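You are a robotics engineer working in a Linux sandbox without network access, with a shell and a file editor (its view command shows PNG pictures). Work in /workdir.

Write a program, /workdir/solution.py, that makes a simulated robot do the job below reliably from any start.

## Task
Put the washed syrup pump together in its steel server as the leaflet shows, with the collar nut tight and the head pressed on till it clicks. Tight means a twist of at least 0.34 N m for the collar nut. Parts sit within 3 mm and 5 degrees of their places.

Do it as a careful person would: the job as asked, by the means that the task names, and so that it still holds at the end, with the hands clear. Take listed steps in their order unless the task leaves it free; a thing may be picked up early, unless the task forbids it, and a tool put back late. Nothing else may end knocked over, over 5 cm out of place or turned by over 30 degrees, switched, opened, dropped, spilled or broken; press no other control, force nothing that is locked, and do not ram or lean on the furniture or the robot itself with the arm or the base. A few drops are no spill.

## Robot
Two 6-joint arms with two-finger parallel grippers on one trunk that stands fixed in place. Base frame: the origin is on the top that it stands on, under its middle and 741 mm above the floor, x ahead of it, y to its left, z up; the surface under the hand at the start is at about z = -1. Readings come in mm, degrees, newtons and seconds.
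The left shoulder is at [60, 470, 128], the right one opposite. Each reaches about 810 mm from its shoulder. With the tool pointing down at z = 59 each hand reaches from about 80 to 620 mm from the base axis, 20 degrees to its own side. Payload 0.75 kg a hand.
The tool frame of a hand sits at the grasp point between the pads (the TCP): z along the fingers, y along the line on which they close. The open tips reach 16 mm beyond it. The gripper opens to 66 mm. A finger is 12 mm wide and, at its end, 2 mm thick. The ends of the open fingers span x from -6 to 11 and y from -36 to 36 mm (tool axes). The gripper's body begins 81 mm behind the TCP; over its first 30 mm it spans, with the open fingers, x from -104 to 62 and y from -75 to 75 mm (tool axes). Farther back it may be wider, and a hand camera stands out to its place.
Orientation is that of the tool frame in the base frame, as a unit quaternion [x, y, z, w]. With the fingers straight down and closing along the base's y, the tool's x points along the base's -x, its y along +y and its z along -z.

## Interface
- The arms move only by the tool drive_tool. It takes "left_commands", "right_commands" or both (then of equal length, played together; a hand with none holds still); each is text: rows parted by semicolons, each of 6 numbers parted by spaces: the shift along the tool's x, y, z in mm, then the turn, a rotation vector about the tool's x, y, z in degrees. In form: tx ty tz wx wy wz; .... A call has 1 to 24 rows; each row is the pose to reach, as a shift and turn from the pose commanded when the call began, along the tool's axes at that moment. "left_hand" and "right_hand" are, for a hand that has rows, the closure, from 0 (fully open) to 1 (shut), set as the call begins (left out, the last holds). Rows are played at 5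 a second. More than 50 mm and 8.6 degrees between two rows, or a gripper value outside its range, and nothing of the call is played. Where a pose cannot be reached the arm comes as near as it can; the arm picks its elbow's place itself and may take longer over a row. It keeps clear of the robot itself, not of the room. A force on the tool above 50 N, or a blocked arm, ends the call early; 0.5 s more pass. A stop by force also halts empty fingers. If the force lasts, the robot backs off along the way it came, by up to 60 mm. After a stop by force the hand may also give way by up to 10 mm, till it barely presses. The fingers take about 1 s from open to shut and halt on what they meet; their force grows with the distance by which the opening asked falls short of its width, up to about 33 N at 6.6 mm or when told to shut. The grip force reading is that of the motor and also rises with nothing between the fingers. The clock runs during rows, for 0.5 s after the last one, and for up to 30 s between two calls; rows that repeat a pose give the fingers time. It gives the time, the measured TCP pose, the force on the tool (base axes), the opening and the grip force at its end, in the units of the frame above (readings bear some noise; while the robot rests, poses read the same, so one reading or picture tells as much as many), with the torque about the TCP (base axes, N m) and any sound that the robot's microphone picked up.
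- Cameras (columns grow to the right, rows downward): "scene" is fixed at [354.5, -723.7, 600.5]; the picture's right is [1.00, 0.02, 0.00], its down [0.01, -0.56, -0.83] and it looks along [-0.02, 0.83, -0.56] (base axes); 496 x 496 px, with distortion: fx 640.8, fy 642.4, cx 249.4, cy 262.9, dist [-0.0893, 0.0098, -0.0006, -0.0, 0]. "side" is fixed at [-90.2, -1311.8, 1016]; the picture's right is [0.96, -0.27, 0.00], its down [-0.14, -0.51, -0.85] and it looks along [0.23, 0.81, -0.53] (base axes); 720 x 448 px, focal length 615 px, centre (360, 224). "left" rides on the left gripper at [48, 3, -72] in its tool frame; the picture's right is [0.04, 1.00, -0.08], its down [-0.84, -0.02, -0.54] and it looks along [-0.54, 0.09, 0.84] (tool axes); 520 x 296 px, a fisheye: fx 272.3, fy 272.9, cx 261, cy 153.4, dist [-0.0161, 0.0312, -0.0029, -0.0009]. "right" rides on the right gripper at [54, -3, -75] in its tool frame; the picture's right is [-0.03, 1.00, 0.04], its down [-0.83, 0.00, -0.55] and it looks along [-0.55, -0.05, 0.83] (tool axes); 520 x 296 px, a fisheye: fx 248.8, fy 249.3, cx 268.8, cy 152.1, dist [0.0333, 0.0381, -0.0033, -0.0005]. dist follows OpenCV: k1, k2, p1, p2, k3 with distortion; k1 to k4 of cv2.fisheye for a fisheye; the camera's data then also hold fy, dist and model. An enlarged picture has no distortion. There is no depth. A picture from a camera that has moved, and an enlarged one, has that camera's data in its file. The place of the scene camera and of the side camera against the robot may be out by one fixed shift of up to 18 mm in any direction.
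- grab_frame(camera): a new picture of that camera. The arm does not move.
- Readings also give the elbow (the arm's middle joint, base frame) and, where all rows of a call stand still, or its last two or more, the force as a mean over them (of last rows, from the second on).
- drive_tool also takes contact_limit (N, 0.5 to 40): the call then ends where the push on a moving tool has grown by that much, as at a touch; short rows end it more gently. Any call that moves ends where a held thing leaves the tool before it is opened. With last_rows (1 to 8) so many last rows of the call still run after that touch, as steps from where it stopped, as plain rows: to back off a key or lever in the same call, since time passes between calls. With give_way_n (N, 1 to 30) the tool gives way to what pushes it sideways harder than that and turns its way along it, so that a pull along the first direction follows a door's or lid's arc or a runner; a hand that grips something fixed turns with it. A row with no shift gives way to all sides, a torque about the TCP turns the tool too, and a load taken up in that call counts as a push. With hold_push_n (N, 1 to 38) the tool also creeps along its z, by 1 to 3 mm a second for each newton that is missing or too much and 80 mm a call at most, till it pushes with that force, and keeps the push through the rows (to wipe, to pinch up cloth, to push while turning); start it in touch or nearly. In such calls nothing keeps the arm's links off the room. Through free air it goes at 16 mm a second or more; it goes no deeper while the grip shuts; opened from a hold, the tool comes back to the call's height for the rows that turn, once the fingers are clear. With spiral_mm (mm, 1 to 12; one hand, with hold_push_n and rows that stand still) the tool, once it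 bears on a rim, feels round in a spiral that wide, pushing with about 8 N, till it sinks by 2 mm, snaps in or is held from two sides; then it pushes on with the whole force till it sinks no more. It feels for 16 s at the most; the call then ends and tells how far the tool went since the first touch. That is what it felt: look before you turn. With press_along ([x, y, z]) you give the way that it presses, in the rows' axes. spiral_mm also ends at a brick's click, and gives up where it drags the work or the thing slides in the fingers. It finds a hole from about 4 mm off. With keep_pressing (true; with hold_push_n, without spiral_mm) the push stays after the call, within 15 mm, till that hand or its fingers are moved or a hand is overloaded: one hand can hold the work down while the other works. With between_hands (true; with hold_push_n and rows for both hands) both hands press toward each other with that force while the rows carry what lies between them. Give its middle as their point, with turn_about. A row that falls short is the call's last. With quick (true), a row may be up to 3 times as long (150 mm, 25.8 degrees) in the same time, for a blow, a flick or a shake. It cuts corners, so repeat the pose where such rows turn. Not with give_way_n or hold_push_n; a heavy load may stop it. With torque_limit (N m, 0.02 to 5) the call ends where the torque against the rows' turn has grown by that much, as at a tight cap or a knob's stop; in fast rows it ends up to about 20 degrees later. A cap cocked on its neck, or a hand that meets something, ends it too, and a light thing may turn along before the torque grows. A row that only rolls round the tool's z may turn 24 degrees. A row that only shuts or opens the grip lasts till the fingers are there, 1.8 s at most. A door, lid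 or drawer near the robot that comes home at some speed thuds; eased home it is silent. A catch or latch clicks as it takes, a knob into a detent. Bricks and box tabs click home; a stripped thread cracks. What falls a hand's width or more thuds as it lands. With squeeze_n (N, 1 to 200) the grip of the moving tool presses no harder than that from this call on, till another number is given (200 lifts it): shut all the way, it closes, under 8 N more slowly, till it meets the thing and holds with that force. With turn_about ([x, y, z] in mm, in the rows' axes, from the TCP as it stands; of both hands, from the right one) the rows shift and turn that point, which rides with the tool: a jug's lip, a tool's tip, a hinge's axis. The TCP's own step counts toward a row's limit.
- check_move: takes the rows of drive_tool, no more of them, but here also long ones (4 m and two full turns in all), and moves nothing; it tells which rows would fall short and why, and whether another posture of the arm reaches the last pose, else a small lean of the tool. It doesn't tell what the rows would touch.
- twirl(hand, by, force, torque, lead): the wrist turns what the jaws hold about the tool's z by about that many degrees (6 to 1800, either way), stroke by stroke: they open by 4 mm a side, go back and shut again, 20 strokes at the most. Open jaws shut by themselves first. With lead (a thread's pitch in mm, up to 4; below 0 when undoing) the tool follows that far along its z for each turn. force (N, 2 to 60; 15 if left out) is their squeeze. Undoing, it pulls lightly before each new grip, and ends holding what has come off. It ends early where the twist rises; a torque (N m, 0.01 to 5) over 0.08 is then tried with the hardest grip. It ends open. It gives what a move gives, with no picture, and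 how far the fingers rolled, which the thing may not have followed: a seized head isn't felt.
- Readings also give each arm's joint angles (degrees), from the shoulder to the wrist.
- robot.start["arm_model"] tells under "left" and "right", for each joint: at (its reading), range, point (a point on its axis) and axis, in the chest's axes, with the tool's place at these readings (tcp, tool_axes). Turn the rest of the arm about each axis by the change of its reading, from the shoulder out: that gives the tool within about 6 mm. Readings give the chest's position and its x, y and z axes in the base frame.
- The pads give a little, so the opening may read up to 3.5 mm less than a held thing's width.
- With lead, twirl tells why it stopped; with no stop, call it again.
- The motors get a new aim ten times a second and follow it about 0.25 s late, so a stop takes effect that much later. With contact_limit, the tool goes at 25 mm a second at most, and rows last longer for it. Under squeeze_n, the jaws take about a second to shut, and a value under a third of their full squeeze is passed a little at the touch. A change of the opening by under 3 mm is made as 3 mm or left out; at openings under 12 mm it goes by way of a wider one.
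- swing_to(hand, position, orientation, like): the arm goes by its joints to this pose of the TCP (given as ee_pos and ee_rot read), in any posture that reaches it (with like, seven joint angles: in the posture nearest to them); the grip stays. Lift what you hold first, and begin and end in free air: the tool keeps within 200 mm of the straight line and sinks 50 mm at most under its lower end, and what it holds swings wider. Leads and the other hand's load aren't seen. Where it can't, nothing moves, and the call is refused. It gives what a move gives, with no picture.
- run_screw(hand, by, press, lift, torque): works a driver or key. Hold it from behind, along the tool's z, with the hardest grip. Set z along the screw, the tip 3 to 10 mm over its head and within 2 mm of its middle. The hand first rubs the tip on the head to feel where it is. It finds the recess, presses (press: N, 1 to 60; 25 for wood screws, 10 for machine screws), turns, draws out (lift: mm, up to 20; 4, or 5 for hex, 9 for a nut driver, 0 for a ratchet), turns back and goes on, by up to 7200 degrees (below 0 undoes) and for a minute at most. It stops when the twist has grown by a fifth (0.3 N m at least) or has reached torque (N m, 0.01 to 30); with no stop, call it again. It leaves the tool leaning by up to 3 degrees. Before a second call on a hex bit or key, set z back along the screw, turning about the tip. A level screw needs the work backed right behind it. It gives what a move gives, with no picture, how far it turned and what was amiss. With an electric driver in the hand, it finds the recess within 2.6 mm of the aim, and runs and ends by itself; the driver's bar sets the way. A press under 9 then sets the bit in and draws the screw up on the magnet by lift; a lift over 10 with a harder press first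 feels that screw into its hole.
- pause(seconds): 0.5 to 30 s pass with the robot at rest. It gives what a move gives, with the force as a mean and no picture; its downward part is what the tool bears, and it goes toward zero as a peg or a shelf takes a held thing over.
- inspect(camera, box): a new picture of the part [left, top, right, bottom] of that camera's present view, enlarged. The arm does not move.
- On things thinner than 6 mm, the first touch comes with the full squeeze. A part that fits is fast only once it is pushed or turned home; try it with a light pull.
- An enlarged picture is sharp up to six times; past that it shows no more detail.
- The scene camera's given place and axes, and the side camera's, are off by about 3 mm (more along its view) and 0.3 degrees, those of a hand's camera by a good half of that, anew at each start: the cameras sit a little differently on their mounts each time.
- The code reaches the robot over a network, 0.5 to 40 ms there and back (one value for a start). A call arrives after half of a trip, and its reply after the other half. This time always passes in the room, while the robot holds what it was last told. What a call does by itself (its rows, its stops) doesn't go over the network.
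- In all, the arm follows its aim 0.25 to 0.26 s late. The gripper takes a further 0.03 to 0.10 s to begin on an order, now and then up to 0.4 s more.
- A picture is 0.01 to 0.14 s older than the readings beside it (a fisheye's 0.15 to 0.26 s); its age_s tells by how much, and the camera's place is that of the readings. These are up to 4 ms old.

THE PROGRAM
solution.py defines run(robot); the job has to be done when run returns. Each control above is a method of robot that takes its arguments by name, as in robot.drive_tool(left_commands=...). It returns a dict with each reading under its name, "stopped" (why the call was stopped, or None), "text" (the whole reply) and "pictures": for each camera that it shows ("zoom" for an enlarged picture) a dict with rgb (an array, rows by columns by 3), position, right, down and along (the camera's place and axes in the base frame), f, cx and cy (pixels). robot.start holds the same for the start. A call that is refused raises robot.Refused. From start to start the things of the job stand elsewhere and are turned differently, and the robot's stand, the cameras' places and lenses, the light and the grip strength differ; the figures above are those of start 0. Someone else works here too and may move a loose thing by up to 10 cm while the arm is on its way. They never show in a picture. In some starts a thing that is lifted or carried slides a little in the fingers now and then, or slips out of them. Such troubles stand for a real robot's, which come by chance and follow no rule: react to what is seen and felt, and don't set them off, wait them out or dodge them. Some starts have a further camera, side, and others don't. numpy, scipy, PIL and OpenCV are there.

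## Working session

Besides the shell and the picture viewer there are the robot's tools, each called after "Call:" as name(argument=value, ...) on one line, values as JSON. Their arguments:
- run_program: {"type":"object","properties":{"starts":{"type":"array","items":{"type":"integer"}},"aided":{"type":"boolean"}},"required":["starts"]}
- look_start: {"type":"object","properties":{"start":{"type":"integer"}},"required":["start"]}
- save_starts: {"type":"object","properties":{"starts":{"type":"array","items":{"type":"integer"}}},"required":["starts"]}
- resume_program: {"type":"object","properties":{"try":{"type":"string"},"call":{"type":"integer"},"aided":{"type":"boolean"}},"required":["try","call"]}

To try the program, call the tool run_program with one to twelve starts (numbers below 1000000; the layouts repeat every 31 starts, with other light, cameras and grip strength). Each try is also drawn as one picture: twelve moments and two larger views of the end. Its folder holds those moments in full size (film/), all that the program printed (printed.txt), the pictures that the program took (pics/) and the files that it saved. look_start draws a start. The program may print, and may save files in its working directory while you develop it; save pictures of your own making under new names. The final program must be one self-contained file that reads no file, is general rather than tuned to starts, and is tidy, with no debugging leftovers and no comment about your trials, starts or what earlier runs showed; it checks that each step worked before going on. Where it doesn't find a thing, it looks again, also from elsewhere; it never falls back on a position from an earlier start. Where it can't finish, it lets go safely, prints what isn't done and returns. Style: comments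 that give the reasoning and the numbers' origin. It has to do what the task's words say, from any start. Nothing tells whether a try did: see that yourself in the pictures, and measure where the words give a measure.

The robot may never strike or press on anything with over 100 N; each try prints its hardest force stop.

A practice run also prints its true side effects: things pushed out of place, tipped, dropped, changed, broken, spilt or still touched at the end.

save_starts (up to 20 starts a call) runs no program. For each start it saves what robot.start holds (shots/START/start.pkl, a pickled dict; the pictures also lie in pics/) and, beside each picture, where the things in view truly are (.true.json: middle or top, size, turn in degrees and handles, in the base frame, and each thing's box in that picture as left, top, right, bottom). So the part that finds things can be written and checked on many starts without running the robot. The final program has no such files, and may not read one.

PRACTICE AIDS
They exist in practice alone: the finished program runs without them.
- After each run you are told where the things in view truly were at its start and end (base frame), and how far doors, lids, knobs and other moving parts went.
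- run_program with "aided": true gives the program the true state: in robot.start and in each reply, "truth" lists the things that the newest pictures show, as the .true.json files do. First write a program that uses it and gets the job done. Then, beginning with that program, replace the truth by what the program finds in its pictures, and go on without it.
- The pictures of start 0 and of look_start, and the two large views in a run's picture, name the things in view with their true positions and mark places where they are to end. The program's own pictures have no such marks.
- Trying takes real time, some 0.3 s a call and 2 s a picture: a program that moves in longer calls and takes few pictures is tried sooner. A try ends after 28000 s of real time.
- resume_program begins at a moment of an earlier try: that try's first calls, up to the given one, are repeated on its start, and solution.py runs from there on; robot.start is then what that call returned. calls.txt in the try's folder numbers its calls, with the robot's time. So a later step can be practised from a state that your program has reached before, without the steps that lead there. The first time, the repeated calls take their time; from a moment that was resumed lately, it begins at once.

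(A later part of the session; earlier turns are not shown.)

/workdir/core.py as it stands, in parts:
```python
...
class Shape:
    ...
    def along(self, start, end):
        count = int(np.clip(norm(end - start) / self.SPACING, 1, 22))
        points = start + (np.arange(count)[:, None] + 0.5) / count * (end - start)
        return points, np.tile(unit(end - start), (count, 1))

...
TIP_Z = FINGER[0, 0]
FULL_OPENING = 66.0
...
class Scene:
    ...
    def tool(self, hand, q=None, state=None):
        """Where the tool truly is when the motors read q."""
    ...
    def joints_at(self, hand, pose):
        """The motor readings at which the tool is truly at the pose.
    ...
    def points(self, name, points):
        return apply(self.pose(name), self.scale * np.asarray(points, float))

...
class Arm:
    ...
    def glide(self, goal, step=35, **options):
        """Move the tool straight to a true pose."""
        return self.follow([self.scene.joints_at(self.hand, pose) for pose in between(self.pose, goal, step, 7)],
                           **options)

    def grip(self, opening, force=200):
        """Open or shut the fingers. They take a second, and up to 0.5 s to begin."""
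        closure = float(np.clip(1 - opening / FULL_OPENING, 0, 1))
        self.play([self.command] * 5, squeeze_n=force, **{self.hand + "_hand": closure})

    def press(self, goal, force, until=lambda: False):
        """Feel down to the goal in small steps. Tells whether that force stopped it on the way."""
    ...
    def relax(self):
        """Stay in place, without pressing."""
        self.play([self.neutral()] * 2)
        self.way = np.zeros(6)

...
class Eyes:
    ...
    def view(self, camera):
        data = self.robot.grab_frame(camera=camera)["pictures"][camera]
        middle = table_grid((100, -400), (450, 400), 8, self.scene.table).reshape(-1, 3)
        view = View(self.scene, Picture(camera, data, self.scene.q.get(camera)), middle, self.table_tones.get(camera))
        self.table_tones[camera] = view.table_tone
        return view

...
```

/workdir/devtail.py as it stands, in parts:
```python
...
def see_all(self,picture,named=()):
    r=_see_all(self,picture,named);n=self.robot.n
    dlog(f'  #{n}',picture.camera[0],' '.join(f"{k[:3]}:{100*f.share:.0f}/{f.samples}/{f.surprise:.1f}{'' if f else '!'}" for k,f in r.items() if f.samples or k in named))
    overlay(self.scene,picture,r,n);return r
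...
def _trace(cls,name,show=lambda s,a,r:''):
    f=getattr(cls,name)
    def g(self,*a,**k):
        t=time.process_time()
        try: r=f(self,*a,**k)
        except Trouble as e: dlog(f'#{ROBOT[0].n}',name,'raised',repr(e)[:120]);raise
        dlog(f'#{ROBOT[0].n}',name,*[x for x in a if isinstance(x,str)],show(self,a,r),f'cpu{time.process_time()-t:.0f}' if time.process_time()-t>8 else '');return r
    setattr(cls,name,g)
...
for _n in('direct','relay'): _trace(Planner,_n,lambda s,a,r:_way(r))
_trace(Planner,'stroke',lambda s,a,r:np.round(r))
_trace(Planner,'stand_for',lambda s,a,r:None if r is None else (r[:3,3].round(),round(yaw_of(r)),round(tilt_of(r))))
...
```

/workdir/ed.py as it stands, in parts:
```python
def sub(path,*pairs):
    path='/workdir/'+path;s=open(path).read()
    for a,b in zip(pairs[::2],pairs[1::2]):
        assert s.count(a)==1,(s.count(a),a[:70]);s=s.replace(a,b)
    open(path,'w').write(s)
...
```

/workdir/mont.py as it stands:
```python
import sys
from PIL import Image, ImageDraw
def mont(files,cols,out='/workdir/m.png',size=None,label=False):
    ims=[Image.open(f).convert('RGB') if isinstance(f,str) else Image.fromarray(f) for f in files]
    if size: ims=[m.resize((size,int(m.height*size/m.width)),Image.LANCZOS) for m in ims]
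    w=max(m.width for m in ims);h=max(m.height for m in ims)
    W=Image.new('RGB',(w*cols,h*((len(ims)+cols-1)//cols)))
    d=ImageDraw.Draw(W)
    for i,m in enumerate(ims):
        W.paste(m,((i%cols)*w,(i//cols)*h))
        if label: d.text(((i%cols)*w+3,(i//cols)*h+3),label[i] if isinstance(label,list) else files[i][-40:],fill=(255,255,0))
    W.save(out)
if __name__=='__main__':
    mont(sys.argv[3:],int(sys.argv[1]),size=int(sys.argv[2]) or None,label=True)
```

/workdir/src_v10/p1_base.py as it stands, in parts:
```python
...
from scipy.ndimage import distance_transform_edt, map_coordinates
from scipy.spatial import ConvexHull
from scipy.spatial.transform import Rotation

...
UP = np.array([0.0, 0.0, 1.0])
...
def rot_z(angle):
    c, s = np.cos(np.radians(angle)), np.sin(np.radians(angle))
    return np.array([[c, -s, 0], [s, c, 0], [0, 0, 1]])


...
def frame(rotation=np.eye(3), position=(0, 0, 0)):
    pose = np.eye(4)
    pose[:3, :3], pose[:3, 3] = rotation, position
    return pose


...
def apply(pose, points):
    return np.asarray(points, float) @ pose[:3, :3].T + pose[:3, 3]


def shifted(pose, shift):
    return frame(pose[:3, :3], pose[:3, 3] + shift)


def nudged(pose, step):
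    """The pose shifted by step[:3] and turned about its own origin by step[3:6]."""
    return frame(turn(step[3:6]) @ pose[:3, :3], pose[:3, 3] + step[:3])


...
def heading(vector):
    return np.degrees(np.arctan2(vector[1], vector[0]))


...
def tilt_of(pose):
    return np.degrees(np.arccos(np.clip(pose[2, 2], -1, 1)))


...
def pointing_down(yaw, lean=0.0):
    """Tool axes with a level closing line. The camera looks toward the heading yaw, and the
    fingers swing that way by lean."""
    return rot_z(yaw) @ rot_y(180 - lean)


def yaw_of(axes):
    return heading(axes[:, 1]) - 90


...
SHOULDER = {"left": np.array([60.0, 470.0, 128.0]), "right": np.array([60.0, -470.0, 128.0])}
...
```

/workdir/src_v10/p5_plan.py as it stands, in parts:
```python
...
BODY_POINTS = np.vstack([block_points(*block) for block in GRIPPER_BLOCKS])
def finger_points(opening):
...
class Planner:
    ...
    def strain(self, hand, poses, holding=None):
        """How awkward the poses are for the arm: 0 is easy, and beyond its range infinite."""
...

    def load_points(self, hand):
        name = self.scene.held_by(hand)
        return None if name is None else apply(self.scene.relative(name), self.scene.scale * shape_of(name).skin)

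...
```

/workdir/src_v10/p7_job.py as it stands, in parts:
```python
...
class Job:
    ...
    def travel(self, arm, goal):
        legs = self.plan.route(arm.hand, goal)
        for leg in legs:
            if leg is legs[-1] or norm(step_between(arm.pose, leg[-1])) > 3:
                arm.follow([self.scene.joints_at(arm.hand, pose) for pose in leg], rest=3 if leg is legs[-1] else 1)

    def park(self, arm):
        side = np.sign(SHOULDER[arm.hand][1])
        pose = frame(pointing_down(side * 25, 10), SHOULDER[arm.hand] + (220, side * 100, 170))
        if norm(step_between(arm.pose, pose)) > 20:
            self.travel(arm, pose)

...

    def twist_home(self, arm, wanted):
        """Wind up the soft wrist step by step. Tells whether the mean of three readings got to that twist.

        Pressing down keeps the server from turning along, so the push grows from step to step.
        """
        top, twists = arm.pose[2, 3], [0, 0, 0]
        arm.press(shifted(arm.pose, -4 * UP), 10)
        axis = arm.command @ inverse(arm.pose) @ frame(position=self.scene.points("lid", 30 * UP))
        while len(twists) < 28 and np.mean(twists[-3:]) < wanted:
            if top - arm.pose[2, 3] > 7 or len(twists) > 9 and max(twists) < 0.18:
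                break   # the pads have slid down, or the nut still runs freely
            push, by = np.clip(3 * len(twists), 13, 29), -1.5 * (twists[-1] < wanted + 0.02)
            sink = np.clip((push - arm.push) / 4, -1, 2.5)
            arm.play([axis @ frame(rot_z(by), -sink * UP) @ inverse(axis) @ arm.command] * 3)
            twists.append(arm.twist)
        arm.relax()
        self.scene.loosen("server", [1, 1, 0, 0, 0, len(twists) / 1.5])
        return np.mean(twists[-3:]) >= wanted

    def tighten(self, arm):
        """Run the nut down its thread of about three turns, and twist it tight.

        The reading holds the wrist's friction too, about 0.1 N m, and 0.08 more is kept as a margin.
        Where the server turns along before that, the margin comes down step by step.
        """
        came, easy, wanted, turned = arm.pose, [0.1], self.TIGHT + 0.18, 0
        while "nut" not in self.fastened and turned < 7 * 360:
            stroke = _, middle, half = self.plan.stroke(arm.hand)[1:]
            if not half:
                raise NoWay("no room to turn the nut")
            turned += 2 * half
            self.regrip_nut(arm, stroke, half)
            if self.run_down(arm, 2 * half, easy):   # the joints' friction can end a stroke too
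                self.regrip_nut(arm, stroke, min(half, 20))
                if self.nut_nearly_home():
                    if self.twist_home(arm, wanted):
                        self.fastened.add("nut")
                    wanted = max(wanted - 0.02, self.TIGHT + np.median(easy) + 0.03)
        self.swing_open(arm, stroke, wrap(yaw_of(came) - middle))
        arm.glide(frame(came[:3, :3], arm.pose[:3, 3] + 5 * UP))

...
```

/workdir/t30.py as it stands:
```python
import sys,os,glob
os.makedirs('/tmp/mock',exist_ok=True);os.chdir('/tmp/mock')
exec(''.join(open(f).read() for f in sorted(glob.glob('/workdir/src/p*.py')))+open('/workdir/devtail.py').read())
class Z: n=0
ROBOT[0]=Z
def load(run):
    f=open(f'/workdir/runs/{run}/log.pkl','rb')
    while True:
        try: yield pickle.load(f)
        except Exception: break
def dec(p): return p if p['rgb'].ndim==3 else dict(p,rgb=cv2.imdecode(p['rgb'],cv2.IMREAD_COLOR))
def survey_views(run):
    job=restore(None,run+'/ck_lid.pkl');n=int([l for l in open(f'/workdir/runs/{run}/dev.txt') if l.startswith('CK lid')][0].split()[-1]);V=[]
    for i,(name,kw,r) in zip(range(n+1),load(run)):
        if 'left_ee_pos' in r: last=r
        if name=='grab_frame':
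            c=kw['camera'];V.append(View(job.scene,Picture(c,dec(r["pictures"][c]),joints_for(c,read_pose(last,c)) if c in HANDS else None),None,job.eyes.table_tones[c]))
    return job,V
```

View /workdir/m.png

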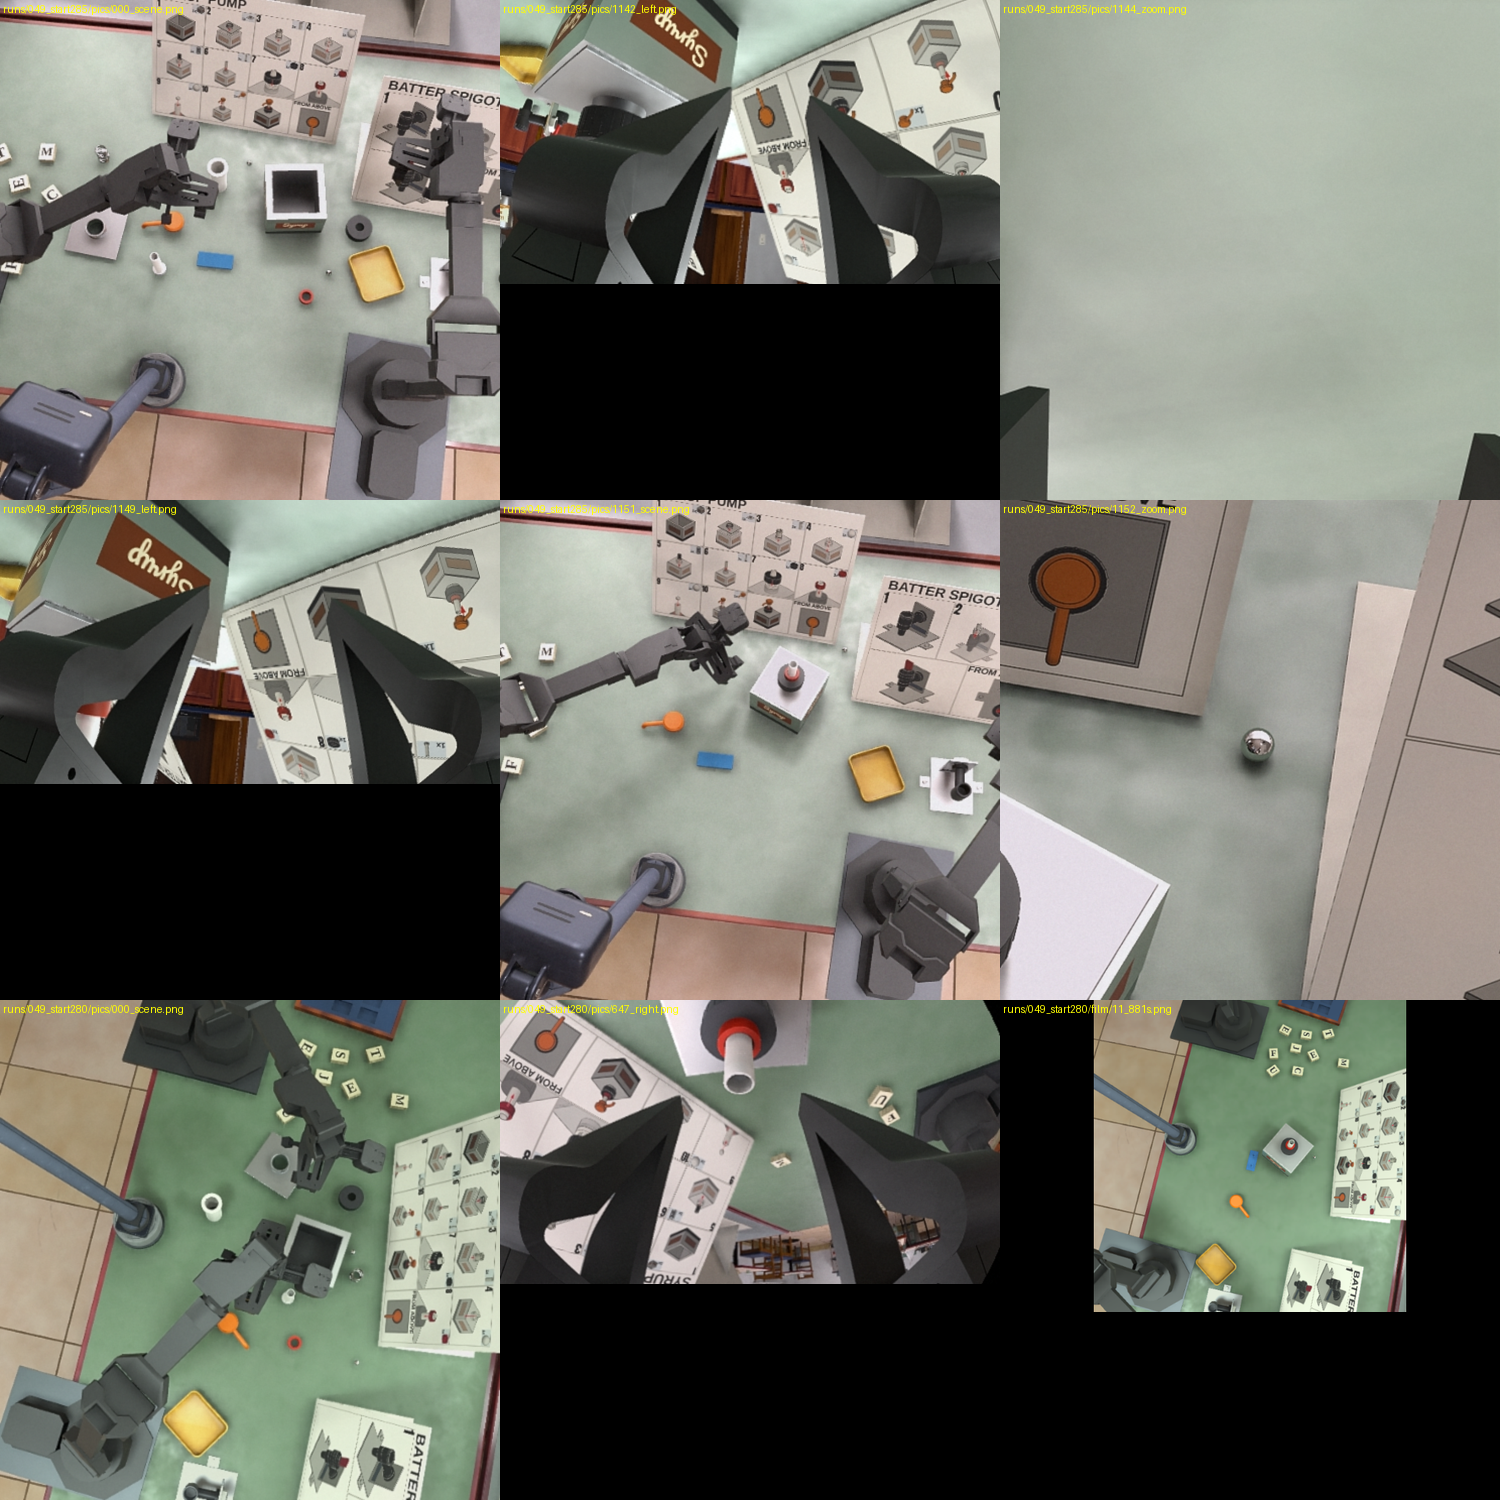

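```bash
cd /workdir && P=runs/049_start283/pics; ls $P | grep png | sort -n | awk -F_ '$1>640 && $1<745' | tr '\n' ' '; awk '$1>630 && $1<690' runs/049_start283/calls.txt | tr '\n' ';'
```

```text
642_zoom.png 660_left.png 661_zoom.png 665_left.png 666_zoom.png 668_zoom.png 670_zoom.png 679_zoom.png 683_zoom.png 684_left.png 685_zoom.png 688_zoom.png 691_zoom.png 701_zoom.png 705_left.png 706_zoom.png 708_zoom.png 710_zoom.png 721_zoom.png 727_left.png 728_zoom.png 729_zoom.png 730_scene.png 731_zoom.png 732_zoom.png 733_zoom.png 734_zoom.png 737_left.png 738_zoom.png 739_zoom.png 740_zoom.png 743_scene.png 744_zoom.png 631 864.9 s inspect;632 865.0 s grab_frame;633 865.3 s inspect;634 867.0 s drive_tool;635 868.2 s drive_tool;636 868.2 s inspect;637 869.8 s drive_tool;638 871.1 s drive_tool;639 871.1 s inspect;640 872.3 s drive_tool;641 873.2 s drive_tool;642 874.1 s drive_tool;643 875.8 s drive_tool;644 877.1 s drive_tool;645 878.6 s drive_tool;646 881.2 s drive_tool;647 883.4 s drive_tool;648 884.7 s drive_tool;649 884.7 s inspect;650 887.8 s drive_tool;651 891.3 s drive_tool;652 892.6 s drive_tool;653 892.6 s grab_frame;654 892.8 s inspect;655 894.7 s drive_tool;656 894.7 s inspect;657 896.1 s drive_tool;658 896.1 s inspect;659 897.8 s drive_tool;660 899.1 s drive_tool;661 900.4 s drive_tool;662 901.7 s drive_tool;663 903.0 s drive_tool;664 904.4 s drive_tool;665 905.7 s drive_tool;666 907.6 s drive_tool;667 909.3 s drive_tool;668 909.3 s inspect;669 912.6 s drive_tool;670 913.5 s drive_tool;671 914.8 s drive_tool;672 916.4 s drive_tool;673 918.0 s drive_tool;674 918.0 s grab_frame;675 918.7 s inspect;676 919.0 s inspect;677 919.4 s grab_frame;678 921.5 s inspect;679 921.8 s inspect;680 922.1 s inspect;681 922.4 s inspect;682 924.0 s drive_tool;683 926.4 s drive_tool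;684 926.4 s grab_frame;685 928.0 s inspect;686 928.4 s inspect;687 928.8 s inspect;688 932.7 s drive_tool;689 934.0 s drive_tool;
```

```bash
cd /workdir && P=runs/049_start283/pics; python3 mont.py 3 500 $P/710_zoom.png $P/721_zoom.png $P/727_left.png $P/730_scene.png $P/799_zoom.png $P/805_zoom.png; grep -h "left the\|leaves\|slipped\|no longer" runs/*/dev.txt | cut -c1-160 | sed 's/#[0-9]* //' | sort | uniq -c | sort -rn | head; grep -l "left the" runs/*/dev.txt
```

```text
      2 take raised Bump('stopped in row 6 (right hand): the held thing left the tool; the commanded pose is now the measured one')
      2 seat raised Bump('stopped in row 5 (right hand): the held thing left the tool; the commanded pose is now the measured one')
      2 heard None stopped stopped in row 6 (right hand): the held thing left the tool; the commanded pose is now the measured one
      2 fetch raised Bump('stopped in row 6 (right hand): the held thing left the tool; the commanded pose is now the measured one')
      2 enter raised Bump('stopped in row 5 (right hand): the held thing left the tool; the commanded pose is now the measured one')
      1 seat raised Trouble('stopped in row 2 (right hand): the held thing left the tool; the commanded pose is now the measured one')
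      1 seat raised Bump('stopped in row 6 (left hand): the held thing left the tool; the commanded pose is now the measured one')
      1 seat raised Bump('stopped in row 3 (left hand): the held thing left the tool; the commanded pose is now the measured one')
      1 press raised Trouble('stopped in row 2 (right hand): the held thing left the tool; the commanded pose is now the measured one')
      1 heard thud stopped stopped in row 5 (right hand): the held thing left the tool; the commanded pose is now the measured one
runs/037_start66/dev.txt
runs/041_start101/dev.txt
runs/041_start99/dev.txt
runs/043_start138/dev.txt
runs/044_start163/dev.txt
runs/045_start196/dev.txt
```

View /workdir/m.png

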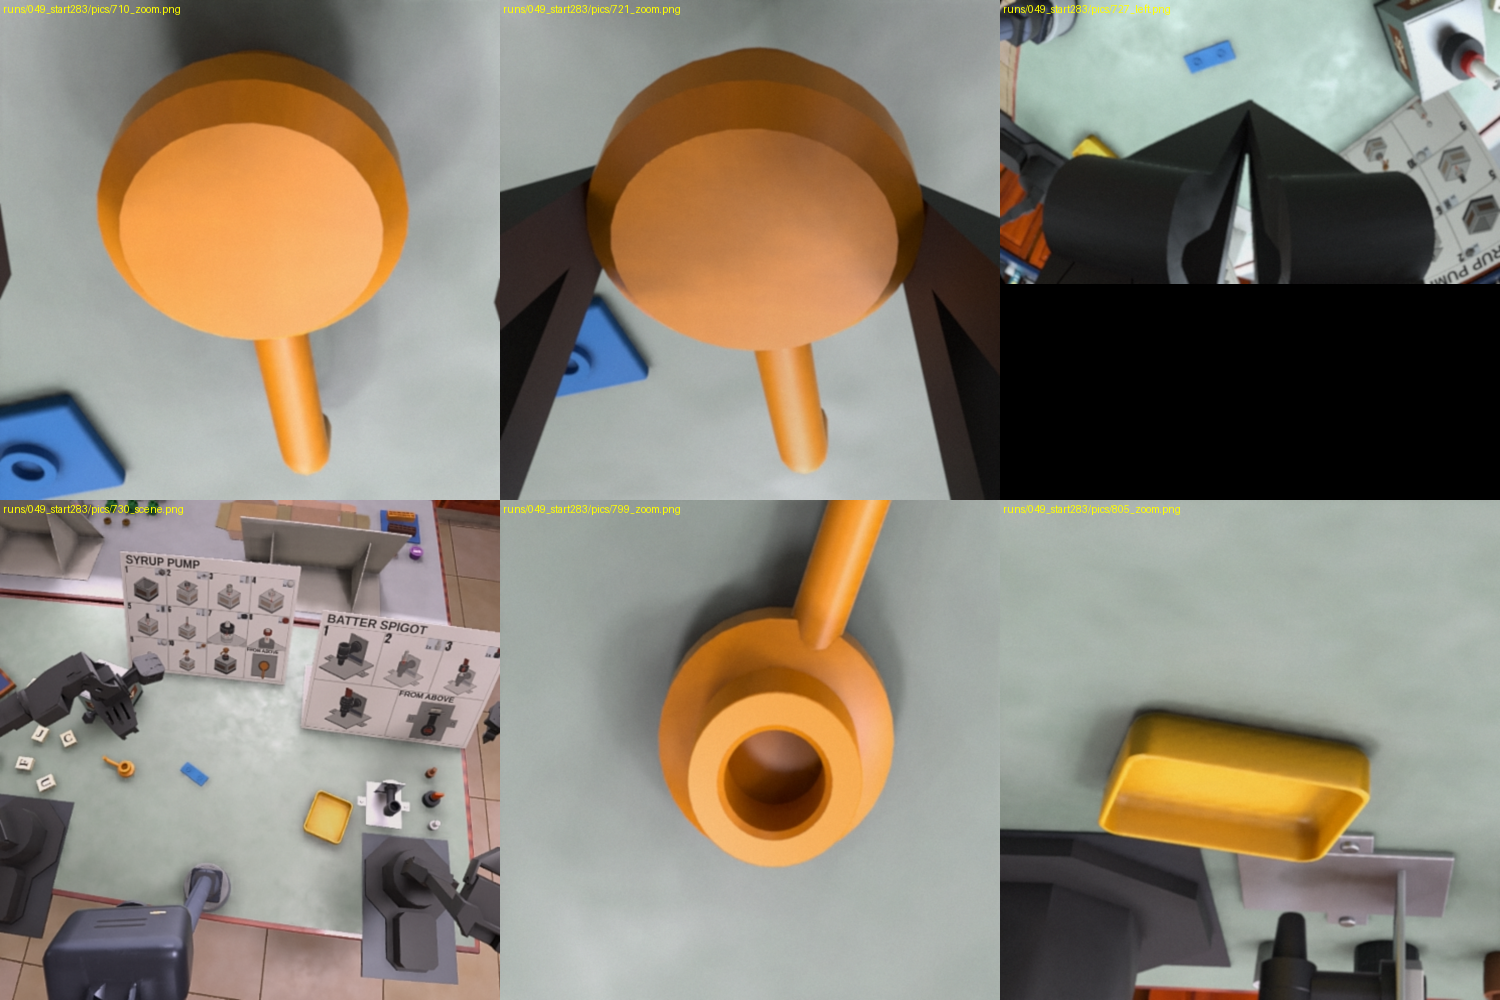

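```bash
cd /workdir && cat e15.py; cat t33.py; python3 t33.py 050_start285 050_start280; grep -n "regrip_nut\|twist_home" runs/050_start285/dev.txt | cut -c1-150
```

```text
# forced drops, except where the run has a real one
_init=Job.survey
DROP=[]
def survey(self):
    _init(self)
    if norm(self.scene.pose('cylinder')[:2,3]-(439,-37))>20: DROP.extend(['cylinder','plunger'])
Job.survey=survey
_fetch=Job.bring
def bring(self,name,arm):
    if name in DROP:
        DROP.remove(name)
        self.rise(arm,0,70)
        o=min(66,arm.opening+8)
        arm.play([shifted(arm.command,np.array([6,5,0])*k) for k in (1,2,3,3,3,3)],**{arm.hand+'_hand':1-o/66})
        arm.grip(0)
        raise Bump('dropped')
    return _fetch(self,name,arm)
Job.bring=bring
_run=run
def run(robot): _run(Logged(robot))
exec(open('/workdir/t30.py').read())
import re
for run in sys.argv[1:]:
    txt=open(f'/workdir/runs/{run}/dev.txt').read()
    ends=[int(x) for x in re.findall(r'#(\d+) twist_home M',txt)]
    starts=[max(int(x) for x in re.findall(r'#(\d+) press',txt) if int(x)<e) for e in ends]
    rows={};free=[]
    for i,(n,kw,r) in enumerate(load(run)):
        if n=='drive_tool' and 'refused' not in r:
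            h='left' if 'left_commands' in kw else 'right'
            y={t['name']:t['yaw'] for t in r.get('truth',[])}
            rows[i]=(r[h+'_moment'][2],r[h+'_force'][2],y.get('server lid',0),y.get('collar nut',0),r[h+'_grasp_force'])
            if 'torque_limit' in kw and not r['stopped']: free.append(r[h+'_moment'][2])
    print(run,'free',free)
    for a,b in zip(starts,ends):
        print('  M',' '.join(f'{rows[i][0]*100:.0f}' for i in range(a,b)),'| F',round(np.mean([rows[i][1] for i in range(a+1,b)]),1),'grip',rows[a][4],'lid',wrap(rows[b][2]-rows[a][2]),'nut',wrap(rows[b][3]-rows[a][3]),'rel',wrap(rows[b][3]-rows[b][2]))
050_start285 free [0.04, 0.03, 0.06, 0.04, 0.06, 0.01, 0.05, 0.07, 0.01, 0.0, 0.0, 0.06, 0.04, 0.04, 0.05, 0.06, 0.04, 0.02, 0.05, 0.05, 0.0, 0.02, 0.04, 0.06, 0.01, 0.02, 0.03, -0.01, 0.03, 0.04, 0.23]
  M 1 26 25 25 28 32 33 30 36 42 36 41 33 32 34 29 35 24 45 22 | F 19.8 grip 32.7 lid -19.0 nut -20.0 rel 141.0
  M 9 32 31 37 35 30 28 33 31 38 42 33 33 39 27 35 24 | F 20.2 grip 32.9 lid -10.0 nut -15.0 rel 136.0
  M -6 29 26 29 30 32 30 33 37 42 35 41 32 44 35 38 41 37 43 35 40 41 50 49 35 42 | F 22.0 grip 32.5 lid -26.0 nut -28.0 rel 134.0
  M -11 16 21 32 28 27 30 33 41 32 44 29 20 6 39 34 42 44 | F 19.4 grip 32.8 lid -10.0 nut -12.0 rel 132.0
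  M -10 19 31 27 25 29 30 32 33 30 37 38 39 44 32 40 34 38 37 39 42 41 39 37 40 42 | F 21.6 grip 32.7 lid -30.0 nut -31.0 rel 131.0
  M 4 23 25 22 27 32 34 30 28 32 30 33 42 38 41 37 45 39 44 | F 19.2 grip 33.0 lid -16.0 nut -16.0 rel 130.0
050_start280 free [0.05, 0.06, 0.03, 0.04, 0.04, 0.04, 0.07, 0.04, 0.05, 0.03, 0.04, 0.04, 0.07, 0.07, 0.08, 0.07, 0.02, 0.07, 0.07, 0.04, 0.05, 0.0, 0.02, 0.0, 0.06, 0.02, 0.01, 0.06, 0.02, 0.05, 0.27]
  M 7 25 28 30 36 40 43 32 35 19 28 4 | F 15.0 grip 32.9 lid 0.0 nut -7.0 rel -133.0
  M 7 35 50 59 55 | F 10.6 grip 32.8 lid -1.0 nut -3.0 rel -135.0
213:#465 regrip_nut z 23.8 off [0.   0.03] tilt 0.7 yaw -24.9 server 11.9 open 51.5 
216:#478 regrip_nut z 23.3 off [ 0.09 -0.02] tilt 0.4 yaw -24.9 server 11.9 open 51.5 
219:#498 regrip_nut z 22.5 off [0.59 0.08] tilt 0.6 yaw -24.9 server 11.9 open 51.5 
222:#514 regrip_nut z 21.6 off [0.59 0.04] tilt 0.6 yaw -24.9 server 11.9 open 51.8 
225:#527 regrip_nut z 20.6 off [0.42 0.17] tilt 0.4 yaw -24.9 server 11.9 open 51.8 
228:#544 regrip_nut z 19.5 off [ 0.38 -0.06] tilt 0.4 yaw -24.9 server 11.9 open 51.8 
230:#551 regrip_nut z 19.5 off [-0.08 -0.15] tilt 0.5 yaw -24.9 server 11.9 open 53.3 
232:#575 twist_home M [-0.03, -0.03, 0.07] 
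235:#583 regrip_nut z 19.3 off [0.94 0.06] tilt 0.4 yaw -24.9 server 11.9 open 53.3 
238:#597 regrip_nut z 19.3 off [ 0.2 -0.1] tilt 0.5 yaw -24.9 server 11.9 open 53.3 
240:#629 twist_home M [0.12, 0.14, 0.01] 
243:#637 regrip_nut z 19.2 off [0.14 0.41] tilt 0.6 yaw -24.9 server 11.9 open 52.9 
246:#651 regrip_nut z 19.1 off [ 0.1  -0.05] tilt 0.6 yaw -24.9 server 11.9 open 52.2 
248:#681 twist_home M [0.02, -0.26, 0.06] 
251:#691 regrip_nut z 19.0 off [0.34 0.79] tilt 0.6 yaw -24.9 server 11.9 open 53.3 
254:#699 regrip_nut z 19.0 off [0.1  0.36] tilt 0.6 yaw -24.9 server 11.9 open 53.3 
256:#720 twist_home M [-0.01, -0.03, 0.07] 
259:#729 regrip_nut z 19.1 off [0.78 0.46] tilt 0.4 yaw -24.9 server 11.9 open 51.8 
262:#738 regrip_nut z 19.3 off [0.46 0.11] tilt 0.4 yaw -24.9 server 11.9 open 51.8 
264:#767 twist_home M [0.31, -0.14, 0.04] 
267:#777 regrip_nut z 18.7 off [0.99 1.03] tilt 0.3 yaw -24.9 server 11.9 open 53.3 
270:#791 regrip_nut z 19.0 off [0.39 0.28] tilt 0.3 yaw -24.9 server 11.9 open 52.6 
272:#812 twist_home M [-0.43, 0.21, 0.09] 
```

```bash
cd /workdir && cat t30.py; for d in runs/04[1-9]_* runs/050_*; do [ -f $d/dev.txt ] && echo -n "$(basename $d | sed s/_start/:/)=$(grep -c 'twist_home M' $d/dev.txt) "; done; echo; grep -h "set_down" runs/04*/dev.txt runs/050*/dev.txt | awk '{print $3,$4}' | sort | uniq -c
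```

```text
import sys,os,glob
os.makedirs('/tmp/mock',exist_ok=True);os.chdir('/tmp/mock')
exec(''.join(open(f).read() for f in sorted(glob.glob('/workdir/src/p*.py')))+open('/workdir/devtail.py').read())
class Z: n=0
ROBOT[0]=Z
def load(run):
    f=open(f'/workdir/runs/{run}/log.pkl','rb')
    while True:
        try: yield pickle.load(f)
        except Exception: break
def dec(p): return p if p['rgb'].ndim==3 else dict(p,rgb=cv2.imdecode(p['rgb'],cv2.IMREAD_COLOR))
def survey_views(run):
    job=restore(None,run+'/ck_lid.pkl');n=int([l for l in open(f'/workdir/runs/{run}/dev.txt') if l.startswith('CK lid')][0].split()[-1]);V=[]
    for i,(name,kw,r) in zip(range(n+1),load(run)):
        if 'left_ee_pos' in r: last=r
        if name=='grab_frame':
            c=kw['camera'];V.append(View(job.scene,Picture(c,dec(r["pictures"][c]),joints_for(c,read_pose(last,c)) if c in HANDS else None),None,job.eyes.table_tones[c]))
    return job,V
041:101=1 041:102=1 041:104=2 041:105=1 041:65=1 041:67=3 041:94=2 041:95=1 041:99=0 042:101=1 042:105=1 042:65=3 042:72=1 042:99=1 043:124=1 043:128=1 043:131=1 043:134=1 043:137=1 043:138=2 043:139=1 043:141=1 043:142=1 044:156=0 044:157=0 044:158=2 044:160=2 044:161=1 044:163=3 044:164=1 044:171=3 044:174=1 045:156=1 045:157=1 045:189=0 045:190=1 045:193=4 045:195=1 045:196=0 045:197=2 045:198=1 046:189=0 047:189=1 047:217=1 047:224=1 047:226=2 047:227=1 047:230=4 047:231=1 047:233=1 047:235=1 048:230=3 048:250=1 048:253=3 048:255=2 048:256=1 048:259=2 048:263=1 048:265=1 048:267=1 050:279=1 050:280=2 050:285=6 
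      2 cylinder 
     11 lid 
      2 lid cpu10
      1 lid cpu11
      1 lid cpu12
      1 lid cpu15
      4 outlet ball
      8 plunger 
      1 plunger cpu10
      8 raised Lost('the
      1 ring cpu9
      5 spring 
      1 spring cpu10
      1 spring cpu11
      1 spring cpu12
```

```bash
cd /workdir && python3 t33.py $(for d in runs/04[3-8]_*; do [ $(grep -c 'twist_home M' $d/dev.txt) -gt 0 ] && basename $d; done) | sed 's/ free \[.*//' | cut -c1-190
```

```text
043_start124
  M 2 24 48 45 30 39 65 55 | F 15.6 grip 32.9 lid -1.0 nut -1.0 rel 35.0
043_start128
  M 22 52 58 57 | F 14.9 grip 32.7 lid 0.0 nut 0.0 rel 156.0
043_start131
  M -16 23 23 27 17 33 39 39 8 3 27 47 54 42 56 39 64 | F 17.7 grip 32.7 lid -1.0 nut -10.0 rel -26.0
043_start134
  M 10 35 44 57 52 64 | F 12.7 grip 29.5 lid 0.0 nut -3.0 rel 121.0
043_start137
  M 12 27 31 38 42 46 36 52 52 54 | F 13.7 grip 32.8 lid -6.0 nut -12.0 rel -53.0
043_start138
  M 3 10 10 10 5 7 6 9 | F 13.4 grip 32.0 lid 0.0 nut 0.0 rel 0.0
  M -7 17 39 12 37 53 52 46 | F 13.7 grip 31.7 lid 0.0 nut 0.0 rel 0.0
043_start139
  M 9 25 28 34 35 42 34 39 46 42 53 44 40 44 52 62 | F 18.6 grip 32.6 lid -13.0 nut -20.0 rel -102.0
043_start141
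  M -7 46 49 44 64 | F 13.8 grip 31.9 lid -4.0 nut -5.0 rel -163.0
043_start142
  M -25 14 -3 -7 15 23 31 38 60 51 72 | F 17.8 grip 32.2 lid 0.0 nut -1.0 rel -44.0
044_start158
  M 0 23 37 41 20 32 -2 -9 8 25 41 46 38 | F 14.4 grip 31.5 lid -1.0 nut -1.0 rel -179.0
  M -3 18 53 51 50 | F 11.6 grip 31.5 lid -1.0 nut -1.0 rel 177.0
044_start160
  M 2 2 4 5 6 5 3 0 | F 17.8 grip 32.5 lid 0.0 nut -10.0 rel 143.0
  M 1 38 59 58 | F 15.2 grip 32.7 lid 0.0 nut -1.0 rel -100.0
044_start161
  M 11 34 42 47 34 47 69 48 | F 13.7 grip 33.7 lid -6.0 nut -6.0 rel 137.0
044_start163
  M 1 20 22 19 12 4 -5 23 25 31 35 42 36 38 38 | F 17.3 grip 32.5 lid -2.0 nut -6.0 rel -156.0
  M 10 25 30 33 37 43 34 32 41 33 32 26 12 22 | F 14.8 grip 33.1 lid -7.0 nut -8.0 rel -157.0
  M -2 14 30 21 40 45 51 37 38 36 39 37 57 47 48 | F 18.4 grip 32.5 lid -6.0 nut -12.0 rel -163.0
044_start164
  M -3 18 35 56 53 78 | F 12.4 grip 32.0 lid -2.0 nut -2.0 rel -7.0
044_start171
  M -2 4 5 3 8 5 4 6 | F 16.6 grip 33.2 lid -1.0 nut -10.0 rel 51.0
  M -1 4 3 5 6 3 3 5 | F 11.5 grip 32.9 lid 0.0 nut -10.0 rel 7.0
  M 9 30 42 47 53 54 | F 13.7 grip 32.7 lid 0.0 nut -4.0 rel 155.0
044_start174
  M 4 21 40 45 58 47 30 47 61 57 | F 14.5 grip 33.0 lid 0.0 nut -5.0 rel -34.0
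045_start156
  M 1 25 35 42 44 46 40 58 54 47 | F 15.4 grip 32.6 lid -2.0 nut -7.0 rel -159.0
045_start157
  M -38 29 33 36 56 45 57 | F 16.7 grip 32.1 lid -1.0 nut -3.0 rel -94.0
045_start190
  M 3 31 38 40 55 54 51 | F 14.4 grip 33.1 lid -2.0 nut -4.0 rel 147.0
045_start193
  M -3 5 6 7 7 7 2 6 | F 17.0 grip 32.3 lid 0.0 nut -11.0 rel 123.0
  M 10 22 28 29 31 27 26 30 33 38 35 42 43 39 39 38 45 41 39 32 44 37 40 36 42 24 | F 19.1 grip 32.8 lid -32.0 nut -33.0 rel 33.0
  M 1 26 31 31 34 29 38 37 38 32 33 34 41 36 43 35 36 40 39 35 34 42 35 39 37 43 | F 20.9 grip 32.9 lid -28.0 nut -34.0 rel 28.0
  M 5 29 36 35 37 41 35 33 39 39 40 39 20 42 40 41 42 48 40 42 42 40 46 46 51 | F 21.4 grip 32.4 lid -31.0 nut -33.0 rel 26.0
045_start195
  M 2 29 44 52 56 50 | F 14.6 grip 32.7 lid 0.0 nut -4.0 rel 10.0
045_start197
  M 5 24 31 44 50 37 42 43 18 31 -6 -1 -6 | F 15.9 grip 33.0 lid 0.0 nut -5.0 rel -22.0
  M 12 48 59 58 | F 9.3 grip 32.8 lid -1.0 nut -1.0 rel -23.0
045_start198
  M -8 24 52 65 58 | F 11.8 grip 29.9 lid -1.0 nut -1.0 rel -41.0
047_start189
  M 4 22 46 62 58 | F 13.8 grip 32.9 lid -1.0 nut -2.0 rel 171.0
047_start217
  M -3 27 32 44 46 57 55 | F 16.7 grip 32.7 lid 0.0 nut -5.0 rel 37.0
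047_start224
  M -3 46 60 57 | F 15.0 grip 33.1 lid -1.0 nut -1.0 rel 50.0
047_start226
  M -6 16 35 32 28 33 30 17 1 27 34 46 52 38 44 52 43 53 45 45 43 | F 20.0 grip 33.7 lid -14.0 nut -16.0 rel 14.0
  M -3 18 25 32 43 32 33 32 39 45 43 45 50 44 52 53 49 | F 21.1 grip 33.2 lid -13.0 nut -14.0 rel 14.0
047_start227
  M 1 28 44 49 54 54 | F 13.5 grip 33.0 lid 0.0 nut -4.0 rel 120.0
047_start230
  M 13 34 31 31 35 30 30 35 34 38 34 37 36 39 36 39 38 33 42 49 41 46 23 49 45 53 | F 19.3 grip 32.3 lid -32.0 nut -35.0 rel -54.0
  M 13 39 32 21 39 36 29 31 38 36 38 42 41 41 44 39 42 44 42 41 45 45 46 50 52 32 | F 21.1 grip 32.5 lid -34.0 nut -36.0 rel -56.0
  M -5 30 32 34 29 28 35 17 33 36 23 33 40 44 41 39 45 20 42 40 35 47 44 46 47 46 | F 20.3 grip 32.8 lid -34.0 nut -35.0 rel -56.0
  M -4 24 29 33 35 36 34 39 40 44 40 46 46 44 51 49 52 47 51 51 52 47 53 53 54 | F 22.8 grip 33.1 lid -32.0 nut -32.0 rel -57.0
047_start231
  M 3 32 55 49 56 | F 12.9 grip 31.7 lid 0.0 nut 0.0 rel 0.0
047_start233
  M 6 23 29 36 43 53 59 59 | F 12.0 grip 32.6 lid 0.0 nut -6.0 rel 126.0
047_start235
  M 10 43 48 62 61 | F 12.3 grip 33.3 lid -1.0 nut -2.0 rel 36.0
048_start230
  M 5 6 7 7 3 3 6 4 | F 16.7 grip 33.2 lid 0.0 nut -10.0 rel -130.0
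  M 1 27 26 34 33 28 32 32 42 33 32 38 34 37 38 36 44 35 36 39 45 44 44 43 41 42 | F 20.4 grip 32.8 lid -30.0 nut -30.0 rel -54.0
  M 1 22 36 32 33 32 33 34 39 38 33 40 40 40 34 49 42 40 40 40 38 52 51 49 | F 21.1 grip 33.2 lid -23.0 nut -27.0 rel -59.0
048_start250
  M 4 47 49 48 58 37 53 48 61 | F 16.8 grip 33.2 lid -6.0 nut -10.0 rel -103.0
048_start253
  M -8 31 39 43 34 17 22 -10 -6 12 14 21 39 | F 18.4 grip 33.1 lid 0.0 nut -2.0 rel -106.0
  M -8 15 38 58 43 45 50 17 16 0 -6 -6 | F 17.3 grip 33.0 lid 0.0 nut 0.0 rel -111.0
  M 8 24 45 69 57 | F 12.6 grip 32.9 lid -1.0 nut -2.0 rel -113.0
048_start255
  M -2 9 4 6 8 5 3 9 | F 17.4 grip 32.7 lid 0.0 nut -10.0 rel -54.0
  M 19 33 40 52 48 55 | F 13.4 grip 33.3 lid 0.0 nut -4.0 rel 94.0
048_start256
  M -9 24 44 56 52 63 | F 14.8 grip 33.1 lid -1.0 nut -3.0 rel 173.0
048_start259
  M -3 0 3 4 4 4 4 2 | F 14.1 grip 33.2 lid 0.0 nut -10.0 rel -111.0
  M -3 26 47 59 62 | F 13.8 grip 32.9 lid -1.0 nut -2.0 rel 50.0
048_start263
  M 8 31 51 57 57 | F 15.3 grip 33.0 lid 0.0 nut -2.0 rel -101.0
048_start265
  M -3 22 43 53 44 53 43 52 34 55 52 62 | F 17.9 grip 32.0 lid -5.0 nut -8.0 rel -137.0
048_start267
  M -8 23 27 35 40 50 56 47 59 | F 16.7 grip 32.5 lid 0.0 nut -7.0 rel -48.0
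```

```bash
cd /workdir && cat ed.py && cat > x1.py <<'EOF'
from ed import *
sub('src/p1_base.py', "from scipy.spatial import ConvexHull\n", "from scipy.spatial import ConvexHull, KDTree\n")
sub('src/p5_plan.py', '''    def load_points(self, hand):
''', '''    def steadying(self, hand, other):
        """The pose in which the hand's fingertips bear on a corner of the lid, or None.

        It leans far back to keep clear of the other hand, which holds the nut and will turn it on.
        """
        gripper, stack = np.vstack([BODY_POINTS, finger_points(FULL_OPENING)]), self.scene.stack("server")
        swept = KDTree(np.vstack([apply(nudged(self.scene.tool(other), np.r_[0 * UP, -angle * UP]), gripper)
                                  for angle in (0, 12, 24, 36)]))
        poses = []
        for corner, lean, swing in itertools.product(range(45, 360, 90), range(45, 71, 5), (-20, 0, 20)):
            point = self.scene.points("lid", rot_z(corner) @ (60, 0, 10))
            axes = pointing_down(heading(point - SHOULDER[hand]) + swing, lean)
            pose = frame(axes, point - axes @ (0, 0, TIP_Z))
            way = [pose, shifted(pose, 15 * UP), shifted(pose, 15 * UP - self.BACK_OFF * axes[:, 2])]
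            cost = self.strain(hand, way)
            if cost < np.inf:
                room = min(min(swept.query(apply(step, gripper))[0].min() - 14, self.room(hand, step, 20, stack))
                           for step in way)
                poses += [(cost + 10 / room, pose)] if room > 4 else []
        return min(poses, key=lambda pair: pair[0], default=(0, None))[1]

    def load_points(self, hand):
''')
sub('src/p7_job.py', '''    def twist_home(self, arm, wanted):
''', '''    @contextlib.contextmanager
    def steadied(self):
        """While this lasts, the free hand holds the lid down, so that the server does not turn along."""
        helper = next(arm for arm in self.arms.values() if arm is not self.arm)
        pose, above = self.plan.steadying(helper.hand, self.arm.hand), None
        try:
            if pose is not None:
                with contextlib.suppress(NoWay):
                    helper.grip(20)
                    self.travel(helper, shifted(pose, 15 * UP - self.plan.BACK_OFF * pose[:3, 2]))
                    self.eyes.see_all(self.eyes.view(helper.hand).picture)
                    pose, above = self.plan.steadying(helper.hand, self.arm.hand), helper.pose
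            if pose is not None and above is not None:
                helper.glide(shifted(pose, 15 * UP), step=15)
                helper.glide(shifted(pose, 3 * UP), step=6, free=False)
                helper.press(shifted(pose, -10 * UP), 13)
            yield
        finally:
            if above is not None:
                helper.relax()
                helper.glide(shifted(helper.pose, 15 * UP), step=8, free=False)
                helper.glide(above, step=15, free=False)
            self.park(helper)

    def twist_home(self, arm, wanted):
''', '''                    if self.twist_home(arm, wanted):
                        self.fastened.add("nut")
''', '''                    with self.steadied():
                        if self.twist_home(arm, wanted):
                            self.fastened.add("nut")
''')
sub('devtail.py', "_trace(Planner,'stroke'", "_trace(Planner,'steadying',lambda s,a,r:None if r is None else (r[:3,3].round(),round(yaw_of(r)),round(180-tilt_of(r)),s.scene.joints_at(a[0],r).round()))\n_trace(Planner,'stroke'")
EOF
python3 x1.py; cat t68.py
```

```text
def sub(path,*pairs):
    path='/workdir/'+path;s=open(path).read()
    for a,b in zip(pairs[::2],pairs[1::2]):
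        assert s.count(a)==1,(s.count(a),a[:70]);s=s.replace(a,b)
    open(path,'w').write(s)
def swap(path,first,last,new):
    """replace from the start of `first` up to (not including) `last`"""
    path='/workdir/'+path;s=open(path).read();assert s.count(first)==1,(s.count(first),first)
    i=s.index(first);j=s.index(last,i+len(first)) if last else len(s);open(path,'w').write(s[:i]+new+s[j:])
"""strokes for both hands at the ring checkpoint"""
exec(open('/workdir/t30.py').read())
for d in sorted(sum([glob.glob(f'/workdir/runs/{p}*/ck_ring.pkl') for p in sys.argv[1:]],[])):
    run=d.split('/')[-2]
    job=restore(None,run+'/ck_ring.pkl');out=[]
    if not hasattr(job.plan,'most_load'): job.plan.most_load=10.8
    t=time.process_time()
    for h in HANDS:
        try: out.append(np.round(job.plan.stroke(h)))
        except Trouble: out.append(None)
    old=[l.split(' stroke ')[1].strip() for l in open(f'/workdir/runs/{run}/dev.txt') if ' stroke ' in l]
    print(run,int(run.split('start')[1])%31,job.scene.pose('server')[:2,3].round(),*out,'old',old,f'{time.process_time()-t:.1f}s')
```

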